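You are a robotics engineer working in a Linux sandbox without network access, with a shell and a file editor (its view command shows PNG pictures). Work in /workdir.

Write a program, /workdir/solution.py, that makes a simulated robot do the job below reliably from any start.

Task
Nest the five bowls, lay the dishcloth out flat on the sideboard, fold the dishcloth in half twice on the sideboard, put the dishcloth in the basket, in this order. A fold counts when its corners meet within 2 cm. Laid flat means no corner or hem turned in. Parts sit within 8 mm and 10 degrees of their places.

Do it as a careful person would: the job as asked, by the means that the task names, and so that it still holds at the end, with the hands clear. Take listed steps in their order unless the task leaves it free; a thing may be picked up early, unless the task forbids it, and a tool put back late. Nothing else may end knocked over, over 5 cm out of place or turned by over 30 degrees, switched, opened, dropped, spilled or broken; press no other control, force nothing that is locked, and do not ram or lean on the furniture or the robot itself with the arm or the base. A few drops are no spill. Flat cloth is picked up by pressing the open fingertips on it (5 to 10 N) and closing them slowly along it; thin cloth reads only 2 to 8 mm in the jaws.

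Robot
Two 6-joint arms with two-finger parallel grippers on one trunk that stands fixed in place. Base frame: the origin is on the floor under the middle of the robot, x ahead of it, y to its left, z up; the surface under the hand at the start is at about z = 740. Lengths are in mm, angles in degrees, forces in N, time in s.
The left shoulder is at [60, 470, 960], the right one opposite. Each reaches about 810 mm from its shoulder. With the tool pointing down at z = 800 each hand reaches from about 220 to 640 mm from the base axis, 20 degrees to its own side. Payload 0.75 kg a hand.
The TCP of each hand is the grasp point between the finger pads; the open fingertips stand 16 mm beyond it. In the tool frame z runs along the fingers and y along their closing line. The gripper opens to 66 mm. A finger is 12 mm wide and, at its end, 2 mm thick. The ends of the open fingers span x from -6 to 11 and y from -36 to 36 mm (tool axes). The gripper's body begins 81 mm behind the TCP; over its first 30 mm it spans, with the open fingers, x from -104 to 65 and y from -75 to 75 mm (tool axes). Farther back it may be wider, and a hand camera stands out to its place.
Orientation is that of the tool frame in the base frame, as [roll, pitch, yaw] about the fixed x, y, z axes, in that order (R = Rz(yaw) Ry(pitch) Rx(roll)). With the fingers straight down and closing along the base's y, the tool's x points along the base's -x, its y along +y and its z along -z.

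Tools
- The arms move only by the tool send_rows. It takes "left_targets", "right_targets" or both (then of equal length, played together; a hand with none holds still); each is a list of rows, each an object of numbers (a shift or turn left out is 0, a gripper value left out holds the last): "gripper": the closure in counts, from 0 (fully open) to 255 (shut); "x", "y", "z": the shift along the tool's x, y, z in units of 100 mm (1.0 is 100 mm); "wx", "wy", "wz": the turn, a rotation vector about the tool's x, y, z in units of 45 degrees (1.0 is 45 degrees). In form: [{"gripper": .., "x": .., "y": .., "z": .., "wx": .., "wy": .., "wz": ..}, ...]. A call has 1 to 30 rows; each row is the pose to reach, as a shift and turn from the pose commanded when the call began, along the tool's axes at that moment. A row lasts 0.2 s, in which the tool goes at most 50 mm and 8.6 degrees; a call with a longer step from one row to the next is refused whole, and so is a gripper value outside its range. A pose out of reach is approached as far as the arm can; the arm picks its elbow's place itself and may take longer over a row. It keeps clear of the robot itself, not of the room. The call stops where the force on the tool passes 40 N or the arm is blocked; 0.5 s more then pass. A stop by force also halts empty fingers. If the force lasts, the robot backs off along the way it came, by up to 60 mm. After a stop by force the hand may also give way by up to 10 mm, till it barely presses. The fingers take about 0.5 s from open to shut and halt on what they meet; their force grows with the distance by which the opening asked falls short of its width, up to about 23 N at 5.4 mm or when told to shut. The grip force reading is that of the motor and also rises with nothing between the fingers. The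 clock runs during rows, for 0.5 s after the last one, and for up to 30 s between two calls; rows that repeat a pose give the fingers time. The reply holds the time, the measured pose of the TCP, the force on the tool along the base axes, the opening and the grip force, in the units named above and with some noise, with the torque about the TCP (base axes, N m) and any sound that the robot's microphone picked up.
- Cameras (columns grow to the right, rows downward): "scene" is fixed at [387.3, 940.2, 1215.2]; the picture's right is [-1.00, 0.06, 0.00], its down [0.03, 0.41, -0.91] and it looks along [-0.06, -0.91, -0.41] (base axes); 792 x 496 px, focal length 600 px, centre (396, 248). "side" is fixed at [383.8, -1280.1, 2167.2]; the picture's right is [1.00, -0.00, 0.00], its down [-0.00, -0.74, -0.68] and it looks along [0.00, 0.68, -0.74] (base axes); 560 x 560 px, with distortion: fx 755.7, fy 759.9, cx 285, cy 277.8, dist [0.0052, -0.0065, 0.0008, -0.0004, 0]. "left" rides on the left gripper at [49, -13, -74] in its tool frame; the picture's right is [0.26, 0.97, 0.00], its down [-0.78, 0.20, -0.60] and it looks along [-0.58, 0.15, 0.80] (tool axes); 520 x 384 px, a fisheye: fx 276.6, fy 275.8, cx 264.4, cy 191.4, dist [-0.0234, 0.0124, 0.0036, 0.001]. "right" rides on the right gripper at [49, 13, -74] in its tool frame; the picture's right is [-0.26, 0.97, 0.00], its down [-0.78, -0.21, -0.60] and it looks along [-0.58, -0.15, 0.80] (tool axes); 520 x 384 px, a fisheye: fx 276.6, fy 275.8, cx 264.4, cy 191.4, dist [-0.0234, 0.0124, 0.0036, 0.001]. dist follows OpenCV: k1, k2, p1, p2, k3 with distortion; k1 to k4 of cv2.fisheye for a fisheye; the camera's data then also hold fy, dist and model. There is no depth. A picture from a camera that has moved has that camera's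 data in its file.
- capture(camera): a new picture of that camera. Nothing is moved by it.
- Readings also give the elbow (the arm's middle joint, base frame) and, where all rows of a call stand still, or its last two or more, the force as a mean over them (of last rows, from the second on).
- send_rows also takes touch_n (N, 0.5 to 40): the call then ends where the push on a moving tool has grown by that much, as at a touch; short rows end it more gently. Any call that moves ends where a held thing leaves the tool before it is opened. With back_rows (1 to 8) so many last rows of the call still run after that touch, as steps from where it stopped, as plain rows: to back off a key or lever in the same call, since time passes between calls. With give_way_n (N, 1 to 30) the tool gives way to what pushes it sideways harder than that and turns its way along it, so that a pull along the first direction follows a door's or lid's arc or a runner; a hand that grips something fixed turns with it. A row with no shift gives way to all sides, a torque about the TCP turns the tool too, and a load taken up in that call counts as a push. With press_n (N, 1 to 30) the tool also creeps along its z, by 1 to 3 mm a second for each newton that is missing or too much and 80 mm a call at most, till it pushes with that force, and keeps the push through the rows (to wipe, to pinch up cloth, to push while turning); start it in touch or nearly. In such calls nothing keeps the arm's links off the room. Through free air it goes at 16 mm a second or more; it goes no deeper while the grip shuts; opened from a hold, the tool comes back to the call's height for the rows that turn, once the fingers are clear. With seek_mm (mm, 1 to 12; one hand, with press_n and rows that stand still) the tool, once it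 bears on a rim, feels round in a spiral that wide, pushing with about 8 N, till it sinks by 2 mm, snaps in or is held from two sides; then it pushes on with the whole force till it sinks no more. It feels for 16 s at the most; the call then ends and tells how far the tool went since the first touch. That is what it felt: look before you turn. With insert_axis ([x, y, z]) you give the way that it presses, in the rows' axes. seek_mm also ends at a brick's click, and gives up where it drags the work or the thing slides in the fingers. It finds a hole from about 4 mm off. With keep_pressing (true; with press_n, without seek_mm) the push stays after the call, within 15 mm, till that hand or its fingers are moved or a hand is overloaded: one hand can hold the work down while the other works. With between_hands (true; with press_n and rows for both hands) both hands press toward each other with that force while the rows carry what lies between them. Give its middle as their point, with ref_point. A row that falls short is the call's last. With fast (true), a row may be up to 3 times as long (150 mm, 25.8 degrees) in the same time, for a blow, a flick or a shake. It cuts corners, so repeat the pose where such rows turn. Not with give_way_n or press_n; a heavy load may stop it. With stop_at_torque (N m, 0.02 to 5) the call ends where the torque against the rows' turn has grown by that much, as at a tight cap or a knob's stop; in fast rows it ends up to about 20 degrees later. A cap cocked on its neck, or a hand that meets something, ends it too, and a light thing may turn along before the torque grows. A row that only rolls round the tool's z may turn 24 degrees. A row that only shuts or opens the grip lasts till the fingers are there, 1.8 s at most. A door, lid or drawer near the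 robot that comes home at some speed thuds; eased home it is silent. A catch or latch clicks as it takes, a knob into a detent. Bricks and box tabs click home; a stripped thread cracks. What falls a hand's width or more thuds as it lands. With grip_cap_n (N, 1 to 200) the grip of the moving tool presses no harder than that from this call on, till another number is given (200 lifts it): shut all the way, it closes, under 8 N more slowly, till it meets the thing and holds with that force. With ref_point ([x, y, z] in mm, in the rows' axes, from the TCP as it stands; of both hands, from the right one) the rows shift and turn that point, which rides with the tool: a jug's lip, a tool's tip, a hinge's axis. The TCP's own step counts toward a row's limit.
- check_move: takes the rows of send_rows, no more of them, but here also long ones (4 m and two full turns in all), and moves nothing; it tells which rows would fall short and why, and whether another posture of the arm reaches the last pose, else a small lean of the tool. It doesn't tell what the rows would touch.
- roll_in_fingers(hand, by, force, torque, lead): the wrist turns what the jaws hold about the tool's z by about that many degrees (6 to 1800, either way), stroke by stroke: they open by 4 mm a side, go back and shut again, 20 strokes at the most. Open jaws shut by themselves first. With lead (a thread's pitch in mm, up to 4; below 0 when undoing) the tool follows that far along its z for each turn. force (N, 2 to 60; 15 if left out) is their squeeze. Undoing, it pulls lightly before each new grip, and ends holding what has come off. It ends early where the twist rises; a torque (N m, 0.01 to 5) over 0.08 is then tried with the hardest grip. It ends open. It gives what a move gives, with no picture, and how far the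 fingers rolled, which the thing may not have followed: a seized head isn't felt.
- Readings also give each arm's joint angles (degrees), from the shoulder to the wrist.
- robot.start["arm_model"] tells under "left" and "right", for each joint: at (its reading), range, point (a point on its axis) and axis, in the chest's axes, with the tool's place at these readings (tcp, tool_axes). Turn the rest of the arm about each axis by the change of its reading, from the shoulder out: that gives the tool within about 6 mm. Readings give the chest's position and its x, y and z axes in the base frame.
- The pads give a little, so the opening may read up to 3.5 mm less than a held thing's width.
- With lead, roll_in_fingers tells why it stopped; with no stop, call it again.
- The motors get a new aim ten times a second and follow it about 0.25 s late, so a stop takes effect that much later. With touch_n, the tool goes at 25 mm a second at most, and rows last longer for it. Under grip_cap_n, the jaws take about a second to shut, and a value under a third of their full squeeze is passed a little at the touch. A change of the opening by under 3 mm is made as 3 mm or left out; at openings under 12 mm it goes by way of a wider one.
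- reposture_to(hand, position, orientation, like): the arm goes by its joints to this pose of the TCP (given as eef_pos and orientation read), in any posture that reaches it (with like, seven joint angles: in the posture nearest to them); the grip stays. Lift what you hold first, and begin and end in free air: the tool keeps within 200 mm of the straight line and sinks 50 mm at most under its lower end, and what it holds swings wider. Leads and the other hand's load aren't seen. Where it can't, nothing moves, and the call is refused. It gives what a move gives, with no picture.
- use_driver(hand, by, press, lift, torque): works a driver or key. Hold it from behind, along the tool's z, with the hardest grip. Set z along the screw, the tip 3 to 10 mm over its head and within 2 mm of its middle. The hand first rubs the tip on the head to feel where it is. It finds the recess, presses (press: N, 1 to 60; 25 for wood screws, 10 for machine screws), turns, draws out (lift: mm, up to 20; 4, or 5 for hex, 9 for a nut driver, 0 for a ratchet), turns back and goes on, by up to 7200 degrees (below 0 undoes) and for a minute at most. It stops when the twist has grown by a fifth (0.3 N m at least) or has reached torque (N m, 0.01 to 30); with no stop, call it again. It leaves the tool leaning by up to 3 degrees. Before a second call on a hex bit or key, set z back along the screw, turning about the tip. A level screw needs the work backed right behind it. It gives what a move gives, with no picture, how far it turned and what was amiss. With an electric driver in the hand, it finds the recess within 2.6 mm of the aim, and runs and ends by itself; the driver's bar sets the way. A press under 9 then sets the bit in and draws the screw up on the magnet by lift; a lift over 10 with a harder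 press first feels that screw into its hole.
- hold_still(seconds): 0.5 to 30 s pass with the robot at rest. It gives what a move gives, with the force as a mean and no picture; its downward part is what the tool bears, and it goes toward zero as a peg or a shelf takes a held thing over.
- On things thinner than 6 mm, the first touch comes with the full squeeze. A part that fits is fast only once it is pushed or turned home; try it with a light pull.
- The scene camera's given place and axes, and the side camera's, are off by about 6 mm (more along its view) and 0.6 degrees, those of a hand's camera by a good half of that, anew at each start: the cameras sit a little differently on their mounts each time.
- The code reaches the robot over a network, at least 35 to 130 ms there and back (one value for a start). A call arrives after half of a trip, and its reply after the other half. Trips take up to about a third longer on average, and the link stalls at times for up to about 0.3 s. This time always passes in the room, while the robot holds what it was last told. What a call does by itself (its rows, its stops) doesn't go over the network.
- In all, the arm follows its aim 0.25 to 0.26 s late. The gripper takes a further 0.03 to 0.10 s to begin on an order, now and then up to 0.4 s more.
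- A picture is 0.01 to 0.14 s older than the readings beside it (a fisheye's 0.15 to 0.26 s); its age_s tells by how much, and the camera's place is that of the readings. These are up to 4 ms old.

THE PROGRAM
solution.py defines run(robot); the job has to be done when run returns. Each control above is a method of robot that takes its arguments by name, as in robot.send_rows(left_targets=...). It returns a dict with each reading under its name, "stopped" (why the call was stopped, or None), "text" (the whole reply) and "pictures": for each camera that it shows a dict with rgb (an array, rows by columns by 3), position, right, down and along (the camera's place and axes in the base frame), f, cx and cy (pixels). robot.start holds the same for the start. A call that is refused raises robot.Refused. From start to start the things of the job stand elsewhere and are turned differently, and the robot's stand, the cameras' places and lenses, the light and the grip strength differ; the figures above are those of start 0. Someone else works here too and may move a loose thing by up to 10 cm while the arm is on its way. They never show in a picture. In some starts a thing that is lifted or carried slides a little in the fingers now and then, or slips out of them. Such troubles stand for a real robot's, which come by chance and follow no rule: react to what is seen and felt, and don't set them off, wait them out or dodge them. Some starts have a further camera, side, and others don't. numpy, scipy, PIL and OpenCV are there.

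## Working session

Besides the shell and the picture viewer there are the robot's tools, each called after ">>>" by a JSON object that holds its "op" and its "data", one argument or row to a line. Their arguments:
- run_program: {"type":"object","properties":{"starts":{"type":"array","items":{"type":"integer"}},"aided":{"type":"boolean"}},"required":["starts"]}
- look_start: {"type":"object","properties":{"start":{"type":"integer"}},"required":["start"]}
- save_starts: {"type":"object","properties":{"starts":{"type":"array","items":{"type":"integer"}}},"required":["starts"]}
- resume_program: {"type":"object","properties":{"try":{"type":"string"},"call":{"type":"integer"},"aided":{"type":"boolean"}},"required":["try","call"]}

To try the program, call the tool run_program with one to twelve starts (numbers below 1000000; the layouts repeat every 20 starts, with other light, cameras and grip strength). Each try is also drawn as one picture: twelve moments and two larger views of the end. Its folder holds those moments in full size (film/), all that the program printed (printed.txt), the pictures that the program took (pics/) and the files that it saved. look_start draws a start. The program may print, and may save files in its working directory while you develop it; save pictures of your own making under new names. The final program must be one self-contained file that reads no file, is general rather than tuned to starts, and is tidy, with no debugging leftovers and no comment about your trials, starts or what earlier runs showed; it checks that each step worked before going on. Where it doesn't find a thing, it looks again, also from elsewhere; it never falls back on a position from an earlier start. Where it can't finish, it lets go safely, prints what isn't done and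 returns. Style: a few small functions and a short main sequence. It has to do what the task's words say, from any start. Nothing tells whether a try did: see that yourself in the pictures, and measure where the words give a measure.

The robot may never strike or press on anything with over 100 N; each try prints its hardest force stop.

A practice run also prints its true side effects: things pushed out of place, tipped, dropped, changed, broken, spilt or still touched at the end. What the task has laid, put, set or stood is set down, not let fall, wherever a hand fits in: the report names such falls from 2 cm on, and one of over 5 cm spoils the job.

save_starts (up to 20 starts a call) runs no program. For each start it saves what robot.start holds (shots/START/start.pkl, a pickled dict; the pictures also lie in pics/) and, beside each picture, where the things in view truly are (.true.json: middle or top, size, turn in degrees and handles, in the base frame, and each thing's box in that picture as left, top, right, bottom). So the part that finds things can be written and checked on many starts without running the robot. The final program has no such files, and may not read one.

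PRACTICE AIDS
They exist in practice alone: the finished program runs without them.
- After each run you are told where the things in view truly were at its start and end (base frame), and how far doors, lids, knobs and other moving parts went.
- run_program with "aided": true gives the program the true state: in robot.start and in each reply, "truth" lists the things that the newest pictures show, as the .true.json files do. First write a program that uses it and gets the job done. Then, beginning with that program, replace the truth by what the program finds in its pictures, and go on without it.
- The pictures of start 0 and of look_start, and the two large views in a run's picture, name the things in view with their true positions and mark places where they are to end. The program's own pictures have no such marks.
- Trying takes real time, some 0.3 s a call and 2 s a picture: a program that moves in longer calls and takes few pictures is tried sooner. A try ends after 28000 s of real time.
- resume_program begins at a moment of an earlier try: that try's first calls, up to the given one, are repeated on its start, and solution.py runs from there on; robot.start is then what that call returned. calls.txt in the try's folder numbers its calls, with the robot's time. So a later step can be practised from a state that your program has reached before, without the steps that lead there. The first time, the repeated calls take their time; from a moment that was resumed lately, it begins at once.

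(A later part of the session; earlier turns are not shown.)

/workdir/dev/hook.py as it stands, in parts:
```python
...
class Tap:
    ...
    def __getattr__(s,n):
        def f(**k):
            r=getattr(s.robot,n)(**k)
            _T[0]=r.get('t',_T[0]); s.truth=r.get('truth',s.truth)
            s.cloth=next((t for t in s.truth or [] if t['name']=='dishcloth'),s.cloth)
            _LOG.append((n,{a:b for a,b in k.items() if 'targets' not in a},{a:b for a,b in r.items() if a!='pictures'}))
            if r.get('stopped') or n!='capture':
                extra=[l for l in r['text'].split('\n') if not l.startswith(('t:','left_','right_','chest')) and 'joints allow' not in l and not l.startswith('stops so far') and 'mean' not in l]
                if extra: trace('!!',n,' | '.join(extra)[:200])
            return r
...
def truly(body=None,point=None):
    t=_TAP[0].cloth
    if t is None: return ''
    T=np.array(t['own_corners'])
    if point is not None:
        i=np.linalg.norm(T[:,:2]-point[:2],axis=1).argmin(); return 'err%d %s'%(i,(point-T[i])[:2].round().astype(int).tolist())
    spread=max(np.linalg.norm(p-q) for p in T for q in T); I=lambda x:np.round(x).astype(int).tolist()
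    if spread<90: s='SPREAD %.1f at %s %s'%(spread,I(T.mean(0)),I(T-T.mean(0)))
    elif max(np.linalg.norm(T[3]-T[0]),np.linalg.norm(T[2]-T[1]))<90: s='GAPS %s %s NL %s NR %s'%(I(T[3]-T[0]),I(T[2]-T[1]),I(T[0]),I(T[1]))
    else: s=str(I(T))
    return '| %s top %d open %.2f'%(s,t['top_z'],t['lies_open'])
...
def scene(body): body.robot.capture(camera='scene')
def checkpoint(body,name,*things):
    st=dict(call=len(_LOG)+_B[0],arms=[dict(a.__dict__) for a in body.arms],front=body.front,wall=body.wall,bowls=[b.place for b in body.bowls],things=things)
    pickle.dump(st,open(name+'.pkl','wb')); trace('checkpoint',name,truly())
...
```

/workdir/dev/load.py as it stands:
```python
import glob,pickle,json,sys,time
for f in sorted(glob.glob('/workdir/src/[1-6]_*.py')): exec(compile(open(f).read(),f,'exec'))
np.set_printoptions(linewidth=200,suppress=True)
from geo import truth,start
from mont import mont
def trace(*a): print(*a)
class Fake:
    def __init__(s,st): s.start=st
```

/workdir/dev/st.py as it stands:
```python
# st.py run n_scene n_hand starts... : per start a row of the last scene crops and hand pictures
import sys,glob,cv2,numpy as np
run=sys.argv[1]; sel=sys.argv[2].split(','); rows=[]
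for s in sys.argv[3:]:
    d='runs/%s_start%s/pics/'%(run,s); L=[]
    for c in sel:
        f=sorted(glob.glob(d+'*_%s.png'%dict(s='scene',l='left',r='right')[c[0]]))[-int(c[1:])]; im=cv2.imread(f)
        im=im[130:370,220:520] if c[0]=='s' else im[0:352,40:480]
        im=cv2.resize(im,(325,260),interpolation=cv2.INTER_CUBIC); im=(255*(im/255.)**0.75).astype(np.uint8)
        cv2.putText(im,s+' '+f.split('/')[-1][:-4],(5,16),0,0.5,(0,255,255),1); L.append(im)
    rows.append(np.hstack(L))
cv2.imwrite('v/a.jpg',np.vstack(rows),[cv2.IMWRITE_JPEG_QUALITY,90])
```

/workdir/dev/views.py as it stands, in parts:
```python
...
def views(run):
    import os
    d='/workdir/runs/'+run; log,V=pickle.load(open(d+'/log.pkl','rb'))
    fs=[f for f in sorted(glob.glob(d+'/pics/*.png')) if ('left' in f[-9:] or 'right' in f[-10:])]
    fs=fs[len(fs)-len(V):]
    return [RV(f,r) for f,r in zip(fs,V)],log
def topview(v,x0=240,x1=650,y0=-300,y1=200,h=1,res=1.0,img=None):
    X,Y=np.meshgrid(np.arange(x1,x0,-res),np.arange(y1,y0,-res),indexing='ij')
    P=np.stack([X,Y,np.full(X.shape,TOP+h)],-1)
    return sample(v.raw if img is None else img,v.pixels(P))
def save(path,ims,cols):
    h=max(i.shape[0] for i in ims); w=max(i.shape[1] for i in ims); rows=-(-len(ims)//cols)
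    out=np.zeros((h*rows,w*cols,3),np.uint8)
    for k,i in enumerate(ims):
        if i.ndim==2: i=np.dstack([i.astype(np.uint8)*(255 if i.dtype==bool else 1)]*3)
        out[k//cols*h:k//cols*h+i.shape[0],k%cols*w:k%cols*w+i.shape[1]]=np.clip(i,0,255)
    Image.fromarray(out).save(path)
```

View /workdir/v/a.jpg

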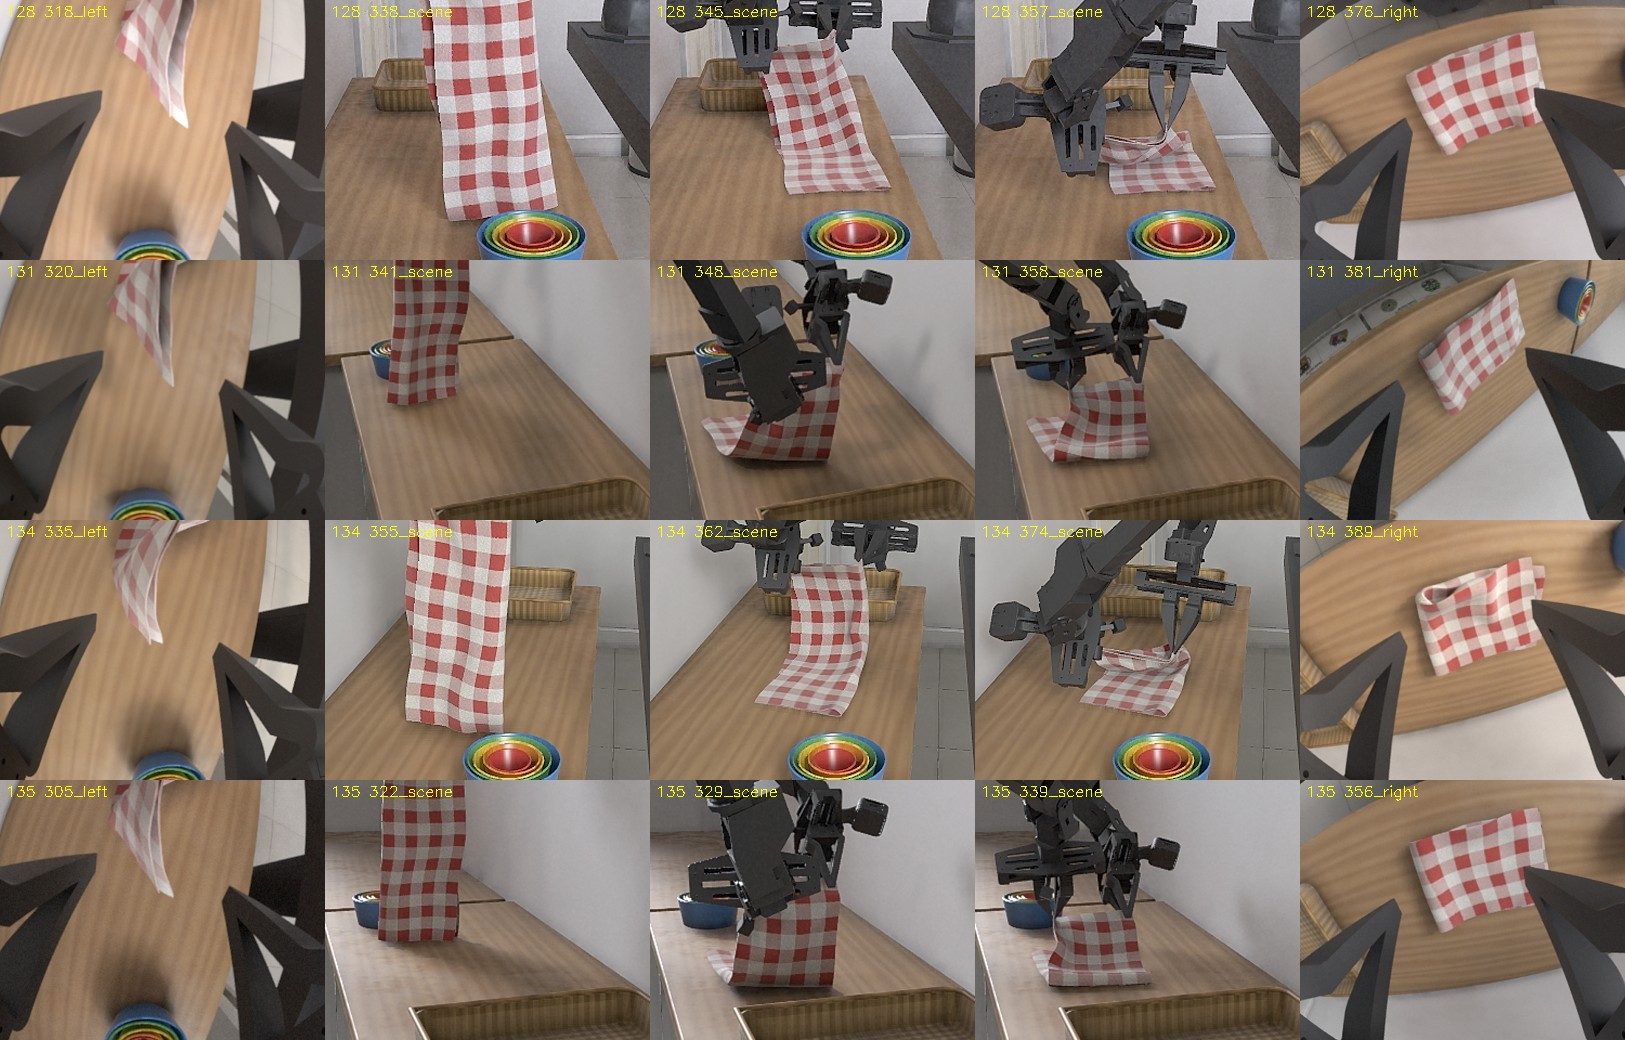

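```bash
cd /workdir && for s in 124 125 126 127 128 129 130 131 132 133 134 135; do echo "== $s $(grep -hE ' (hang|low|checkpoint fold1|crease|scooped|in|spread|turn) ' runs/089_start$s/trace.txt | grep GAPS | sed -e 's/^[0-9]* #[0-9]* //' -e 's/checkpoint //' -e 's/^\([a-z0-9]*\) .*GAPS/\1/' -e 's/ NL.*//' -e 's/, /,/g' | tr '\n' ' ')"; grep -hE ' (crease|scooped|spread|checkpoint fold1) ' runs/089_start$s/trace.txt | head -4 | sed -e 's/^[0-9]* #[0-9]* //' -e 's/GAPS.*NL/NL/' -e 's/ top.*//' -e 's/\(scooped[^|]*\)|.*/\1/' -e 's/\(spread[^|]*\)|.*/\1/' -e 's/\(crease[^|]*\)|.*/\1/' -e 's/checkpoint fold1 |//' | tr '\n' ' '; echo; done
```

```text
== 124 hang [10,-6,1] [32,4,7] low [2,-7,2] [-1,6,2] fold1 [2,-7,2] [-1,6,2] crease [2,-7,2] [-1,6,2] scooped [-2,-5,2] [-1,6,2] in [6,29,13] [-2,4,2] spread [-7,20,23] [-1,3,2] hang [-8,15,24] [-2,-31,-8] hang [-8,15,24] [-2,-33,-8] turn [-10,18,21] [-3,1,-2] scooped [-17,19,0] [-3,2,-2] 
 NL [470, 134, 741] NR [475, -227, 741] crease [394.6 127.6 740. ] [351.  109.6 745. ]  scooped 3.2 [-0.3  1.2  2.7]  spread 119  
== 125 hang [7,-5,-1] [21,-2,5] low [4,-4,1] [-1,-5,1] fold1 [4,-5,1] [-2,-5,1] crease [4,-5,1] [-2,-5,1] scooped [-4,-4,2] [-1,-3,1] in [1,-8,-7] [0,-3,1] spread [-3,-9,-6] [0,-3,1] hang [-3,-9,-7] [-14,-30,0] hang [-3,-9,-7] [-13,-30,0] turn [-3,-9,-6] [0,4,-2] 
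 NL [470, 133, 741] NR [471, -226, 741] crease [399.5 126.  740. ] [355. 108. 745.]  scooped 2.5 [1.7 3.3 2.9]  spread 110  
== 126 hang [29,-4,-3] [17,1,1] low [10,-7,1] [2,-1,2] fold1 [10,-7,1] [2,0,2] crease [10,-7,1] [2,0,2] scooped [3,-5,2] [2,0,2] in [2,-14,-16] [2,0,2] spread [3,-17,-11] [2,-1,2] hang [3,-13,-13] [-24,-30,-2] hang [3,-13,-13] [-24,-31,-2] turn [3,-16,-10] [1,-13,-2] 
 NL [460, 139, 741] NR [467, -223, 741] crease [393.8 127.  740. ] [350. 109. 745.]  scooped 2.5 [0.7 1.3 2.4]  spread 105  
== 127 hang [8,2,3] [23,3,5] low [0,1,2] [1,1,1] fold1 [0,0,2] [1,2,1] crease [0,0,2] [1,2,1] scooped [-4,0,2] [2,2,1] in [3,-7,-3] [1,2,1] spread [0,-6,-2] [2,2,1] hang [1,-5,-2] [-6,-22,0] hang [1,-5,-2] [-6,-21,0] turn [1,-5,-1] [-1,-4,-2] 
 NL [466, 132, 741] NR [468, -227, 741] crease [395.4 129.  740. ] [348. 111. 745.]  scooped 2.1 [1.6 2.8 6.2]  spread 116  
== 128 hang [8,2,3] [23,5,3] low [0,1,2] [2,3,1] fold1 [0,1,2] [1,2,1] crease [0,1,2] [1,2,1] scooped [-5,1,2] [1,3,1] in [2,-10,-10] [1,3,1] spread [0,-12,-6] [2,2,1] hang [0,-11,-9] [-18,-23,0] hang [0,-11,-9] [-18,-23,0] turn [-1,-12,-6] [2,-8,-2] 
 NL [470, 133, 741] NR [472, -227, 741] crease [395.1 128.  740. ] [350. 110. 745.]  scooped 2.4 [-0.4 -0.1  2.4]  spread 107  
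== 129 hang [6,-4,2] [20,-1,17] low [1,1,2] [2,3,1] fold1 [1,2,2] [1,3,1] crease [1,2,2] [1,3,1] scooped [-6,1,2] [1,3,1] in [2,-5,-4] [1,3,1] spread [-2,-5,-3] [1,3,1] hang [-2,-5,-4] [-1,-11,0] hang [-2,-5,-4] [0,-11,0] turn [-2,-5,-3] [4,-9,-1] 
 NL [472, 130, 741] NR [471, -230, 741] crease [390.6 128.  740. ] [348. 110. 745.]  scooped 2.4 [0.1 2.5 3.9]  spread 112  
== 130 hang [4,9,4] [29,3,1] low [6,4,2] [21,3,0] fold1 [5,3,2] [23,4,0] crease [5,3,2] [23,4,0] scooped [4,3,2] [23,4,0] in [5,-6,-10] [21,7,0] spread [-1,-10,-3] [21,3,0] hang [0,-10,-5] [13,-29,-2] hang [0,-10,-5] [14,-26,-1] turn [0,-10,-4] [19,0,-2] 
 NL [465, 135, 741] NR [452, -223, 741] crease [393. 131. 740.] [350. 113. 745.]  scooped 2.4 [1.7 0.7 5.1]  spread 103  
== 131 hang [16,-1,3] [9,3,4] low [1,0,2] [-1,3,2] fold1 [1,0,2] [-1,4,2] crease [1,0,2] [-1,4,2] scooped [-6,2,2] [0,4,2] in [2,-12,-4] [-1,3,2] spread [-5,-12,-8] [-1,3,2] hang [-2,-11,-11] [-4,-7,0] hang [-2,-11,-11] [-4,-7,0] turn [-2,-12,-7] [0,-11,-2] 
 NL [472, 133, 741] NR [472, -228, 741] crease [394.3 128.  740. ] [350. 110. 745.]  scooped 2.2 [-0.   4.2  6.5]  spread 114  
== 132 hang [17,-1,2] [27,4,4] low [2,-1,1] [1,2,1] fold1 [2,0,1] [1,2,1] crease [2,0,1] [1,2,1] scooped [-7,1,2] [2,2,1] in [1,-14,-7] [1,3,1] spread [-4,-13,-8] [2,2,1] hang [-3,-10,-10] [-27,-24,0] hang [-3,-10,-10] [-27,-25,0] turn [-2,-12,-8] [-21,5,0] 
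 NL [474, 134, 741] NR [474, -226, 741] crease [393.9 130.  740. ] [350. 112. 745.]  scooped 1.9 [2.3 3.9 7.4]  spread 115  
== 133 hang [7,1,3] [12,3,0] low [0,1,1] [1,1,1] fold1 [0,1,2] [2,2,1] crease [0,1,2] [2,2,1] scooped [-7,1,2] [2,2,1] in [1,-5,-4] [2,3,1] spread [-2,-6,-3] [2,2,1] hang [-1,-6,-4] [-6,-21,-3] hang [-1,-6,-4] [-6,-23,-3] turn [0,-5,-2] [2,-4,-1] 
 NL [481, 134, 741] NR [482, -225, 741] crease [393.7 130.  740. ] [349. 112. 745.]  scooped 2.2 [1.7 0.7 5.2]  spread 111  
== 134 hang [5,-2,0] [13,4,5] low [1,1,2] [2,4,1] fold1 [1,1,2] [3,5,1] crease [1,1,2] [3,5,1] scooped [2,1,2] [3,5,1] in [3,-1,-2] [3,4,1] spread [2,-3,0] [4,2,1] hang [3,-2,1] [-10,-21,-3] hang [3,-2,1] [-10,-22,-3] turn [4,-1,1] [0,-3,-2] 
 NL [483, 132, 741] NR [472, -229, 741] crease [397.8 132.  740. ] [355. 114. 745.]  scooped 1.7 [4.7 4.1 7.3]  spread 116  
== 135 hang [13,-2,2] [20,6,4] low [1,1,2] [2,4,1] fold1 [1,1,2] [2,4,1] crease [1,1,2] [2,4,1] scooped [-4,1,2] [2,4,1] in [2,-6,-3] [1,4,1] spread [0,-5,-2] [2,3,1] hang [1,-5,-3] [-14,-27,-1] hang [1,-5,-3] [-14,-28,0] turn [1,-4,-2] [0,-4,-2] 
 NL [474, 133, 741] NR [473, -227, 741] crease [391.7 130.  740. ] [349. 112. 745.]  scooped 4.2 [2.  0.8 3.1]  spread 114  
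```

```bash
cd /workdir && python3 dev/st.py 089 l4,l3,l2,s6,r3 124 126 130 132
```

```text
(no output)
```

View /workdir/v/a.jpg

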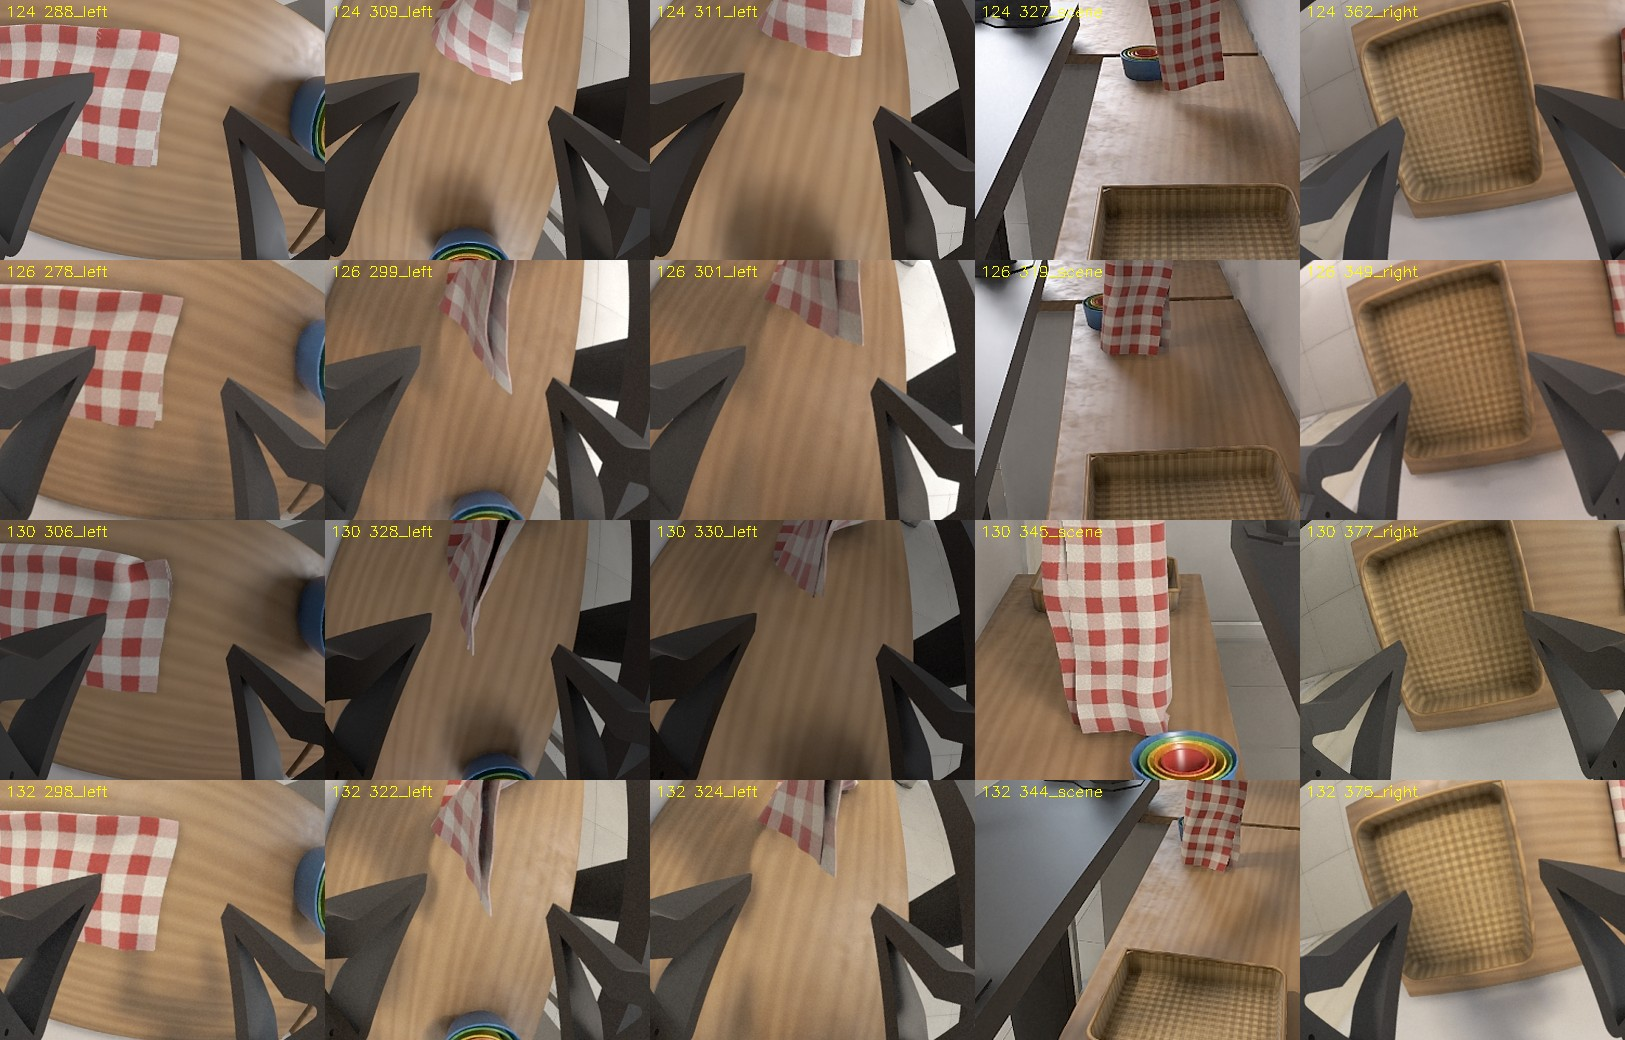

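```bash
cd /workdir; ls dev; head -c 300 dev/n{2,3,4,5,6,7,8,9,10,11,12,13,14,15,16}.py | grep -E "^==>|^#|\"\"\"" | head -60
```

```text
trip at y=+70, rotate +90 rigidly
a1.py
a10.py
a11.py
a12.py
a2.py
a3.py
a4.py
a5.py
a6.py
a7.py
a8.py
a9.py
b1.py
b2.py
b3.py
bo.py
bo2.py
bo3.py
build.sh
bw.py
c1.py
c2.py
c3.py
c4.py
c5.py
c6.py
c7.py
c8.py
cal.pkl
chk.py
col.py
count
crop.py
e1.py
e2.py
e3.py
e4.py
e5.py
e6.py
e7.py
geo.py
hook.py
hook_old.py
k1.py
last.py
lib0.py
load.py
m1.py
m10.py
m11.py
m12.py
m13.py
m14.py
m15.py
m16.py
m17.py
m18.py
m19.py
m2.py
m20.py
m21.py
m22.py
m23.py
m24.py
m25.py
m26.py
m27.py
m28.py
m29.py
m3.py
m30.py
m31.py
m32.py
m33.py
m34.py
m35.py
m36.py
m4.py
m5.py
m6.py
m7.py
m8.py
m9.py
mont.py
n1.py
n10.py
n11.py
n12.py
n13.py
n14.py
n15.py
n16.py
n17.py
n2.py
n3.py
n4.py
n5.py
n6.py
n7.py
n8.py
n9.py
show.sh
st.py
sum.sh
t1.py
t10.py
t11.py
t12.py
t2.py
t3.py
t4.py
t5.py
t6.py
t7.py
t8.py
t9.py
tlog.py
views.py
xp.py
xq.py
xr.py
xs.py
xt.py
xu.py
xv.py
==> dev/n2.py <==
==> dev/n3.py <==
==> dev/n4.py <==
==> dev/n5.py <==
==> dev/n6.py <==
==> dev/n7.py <==
==> dev/n8.py <==
    """Pose with a point of the under finger's face at `point`."""
==> dev/n9.py <==
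    """Pose with a point of the under finger's face at `point`."""
==> dev/n10.py <==
    """Pose with a point of the under finger's face at `point`."""
==> dev/n11.py <==
    """Pose with the tip of the finger that goes under the cloth at a point; roll 0: it is the lower one."""
==> dev/n12.py <==
    """Pose with the tip of the finger that goes under the cloth at a point, turned over by an angle."""
==> dev/n13.py <==
    """Pose with the tip of the finger that goes under the cloth at a point, turned over by an angle."""
==> dev/n14.py <==
    """Right hand on the crease: fingers closing across it, tips swung toward the hems by roll, and along it by lean."""
==> dev/n15.py <==
    """Right hand on the crease: fingers closing across it, tips swung toward the hems by roll, and along it by lean."""
==> dev/n16.py <==
    """Right hand on the crease: fingers closing across it, tips swung toward the hems by roll, and along it by lean."""
```

```bash
cd /workdir/dev && cat > t13.py <<'E'
from views import *
import re
ims=[]
for s in (125,126,127,128,129,131,133,134,135):
    vs,log=views('089_start%d'%s)
    v=vs[-2]; n=v.rec[0]
    T=np.array([t for t in log[n-1][2]['truth'] if t['name']=='dishcloth'][0]['own_corners'])
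    c=T[1:3].mean(0); x1,y1=c[0]+40,c[1]+50
    im=np.ascontiguousarray(topview(v,x1-210,x1,y1-260,y1,h=6,res=0.5)); im=(255*(im/255.)**0.75).astype(np.uint8)
    for p,col in zip(T,[(0,0,255),(0,200,0),(0,255,255),(255,0,255)]): cv2.circle(im,(int((y1-p[1])*2),int((x1-p[0])*2)),4,col,-1)
    cv2.line(im,(100+360,0),(100+360,420),(255,255,0),1)
    cv2.putText(im,str(s),(5,16),0,0.6,(255,255,0),2); ims.append(im)
save('/workdir/v/a.jpg',ims,3)
E
python3 t13.py
```

```text
(no output)
```

View /workdir/v/a.jpg

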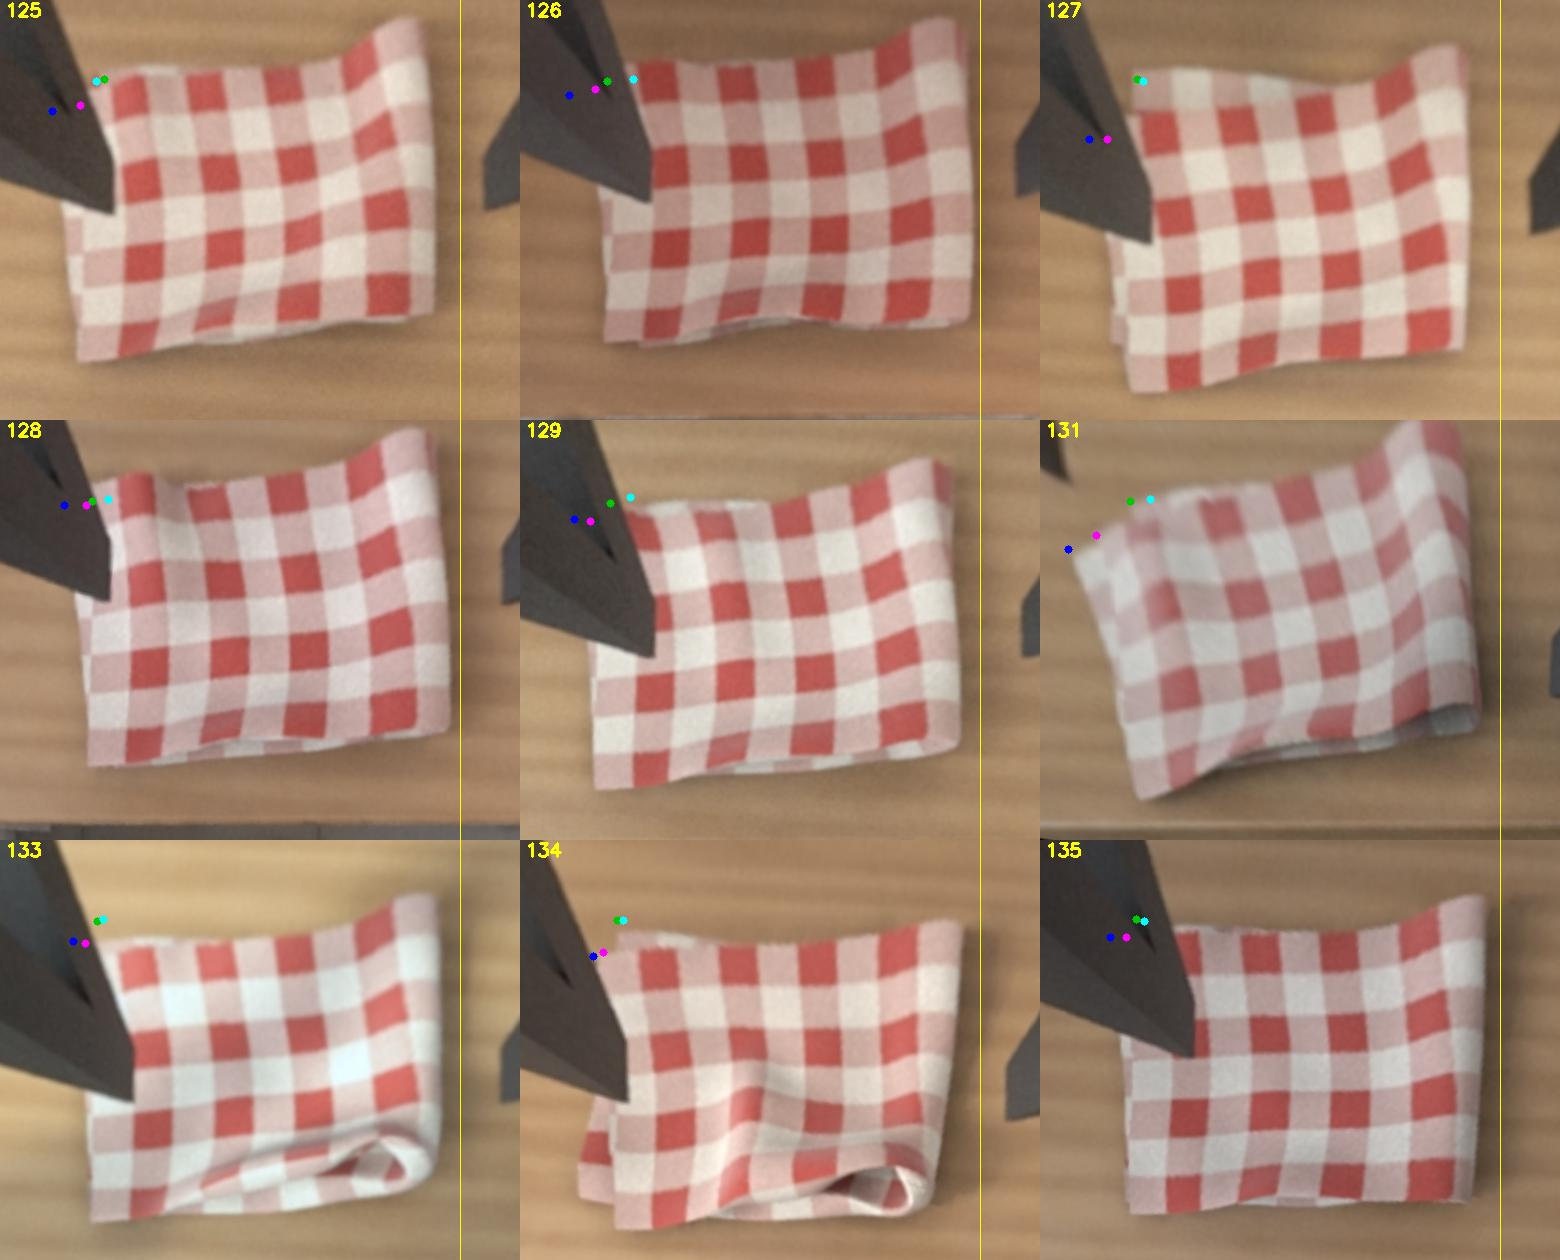

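```bash
cd /workdir && for s in 125 126 127 128 129 130 131 132 133 134 135; do echo "== $s $(tail -5 runs/089_start$s/trace.txt | grep -E ' (OUTLINE|scooped) ' | sed -e 's/^[0-9]* #[0-9]* //' -e 's/SPREAD//' -e 's/ top.*//' -e 's/, /,/g' -e 's/OUTLINE.*|/O/' -e 's/ at [^ ]*//'| tr '\n' ' ')"; done; python3 dev/st.py 089 l1,s3,r1 125 128 134 135
```

```text
== 125 O  30.5 [[-8,16,-2],[8,-10,-1],[6,-6,-2],[-6,2,4]] scooped 4.2 [1.2 3.1 4.4] |  27.6 [[-11,14,-2],[8,-6,-1],[7,-2,-2],[-5,-5,5]] O  24.9 [[-10,12,-2],[8,-5,0],[9,-3,-2],[-7,-5,4]] 
== 126 O  33.2 [[-4,16,-2],[2,-3,-2],[4,-16,-6],[-2,3,10]] scooped 2.1 [2.5 1.6 2.7] |  32.3 [[-6,17,-2],[1,-1,0],[3,-14,-3],[2,-2,4]] O  29.8 [[-4,12,13],[1,4,-5],[3,-8,-8],[1,-8,0]] 
== 127 O  39.6 [[-15,15,-2],[15,-9,0],[14,-12,-2],[-15,6,4]] scooped 5.5 [2.  3.3 4.4] |  40.2 [[-16,16,-2],[18,-4,0],[16,-7,-2],[-18,-4,4]] O  37.5 [[-13,16,-2],[16,-5,0],[15,-9,-2],[-17,-3,6]] 
== 128 O  22.3 [[-1,12,-2],[1,-2,-2],[2,-10,-4],[-1,1,8]] scooped 1.8 [1.8 1.1 2.6] |  22.4 [[-2,12,-2],[0,-2,-2],[2,-10,-4],[0,-2,9]] O  35.6 [[-8,13,19],[2,0,-7],[3,-6,-9],[2,-7,-2]] 
== 129 O  30.1 [[-4,14,-3],[4,-4,-3],[6,-14,-4],[-6,6,9]] scooped 2.4 [1.  0.5 3.1] |  33.5 [[-7,16,-3],[4,-4,-2],[8,-14,-3],[-5,3,7]] O  38.0 [[-12,12,17],[8,-5,-7],[8,-6,-9],[-4,-2,0]] 
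== 130 O  21.1 [[-2,8,0],[-9,-1,-1],[12,-2,-3],[-1,-4,3]] scooped 3.8 [3.3 4.1 5.2] |  21.9 [[-3,10,0],[-11,1,0],[10,0,-2],[3,-11,2]] O  36.1 [[-6,10,1],[-15,4,0],[8,7,-2],[12,-20,0]] 
== 131 O  48.0 [[-14,22,-1],[10,-10,1],[11,-20,-1],[-7,8,1]] scooped 3.2 [-0.3  3.4  7. ] |  48.5 [[-15,22,-2],[10,-8,0],[11,-18,-2],[-6,4,2]] O  44.6 [[-10,18,16],[8,-10,-8],[7,-14,-10],[-5,4,1]] 
== 132 O  21.4 [[0,10,-2],[10,-3,-2],[-10,1,-2],[0,-7,5]] scooped 3.0 [1.5 3.7 7.7] |  26.0 [[-1,11,-2],[10,-1,-2],[-11,3,-2],[3,-14,4]] O  29.5 [[-1,9,0],[8,1,-2],[-11,7,-3],[3,-18,4]] 
== 133 O  18.6 [[-5,8,-1],[5,-4,-1],[6,-7,-2],[-6,2,4]] scooped 4.2 [4.3 1.  4. ] |  23.6 [[-10,10,-2],[8,-1,-1],[9,-4,-2],[-7,-6,5]] O  25.5 [[-9,12,-2],[9,-2,0],[10,-5,-2],[-9,-4,4]] 
== 134 O  23.5 [[-10,8,-2],[8,-4,0],[8,-7,-2],[-8,3,4]] scooped 9.9 [3.7 2.9 5.4] |  24.2 [[-10,10,-2],[9,-2,0],[9,-5,-2],[-9,-3,4]] O  29.2 [[-11,12,-2],[11,-2,0],[12,-6,-2],[-12,-4,4]] 
== 135 O  19.0 [[-4,10,0],[5,-4,0],[4,-8,-2],[-4,2,2]] scooped 4.2 [1.1 2.5 3.4] |  19.0 [[-5,11,0],[6,-1,0],[5,-5,-2],[-6,-4,4]] O  19.0 [[-4,11,0],[6,-1,0],[6,-5,-2],[-7,-6,4]] 
```

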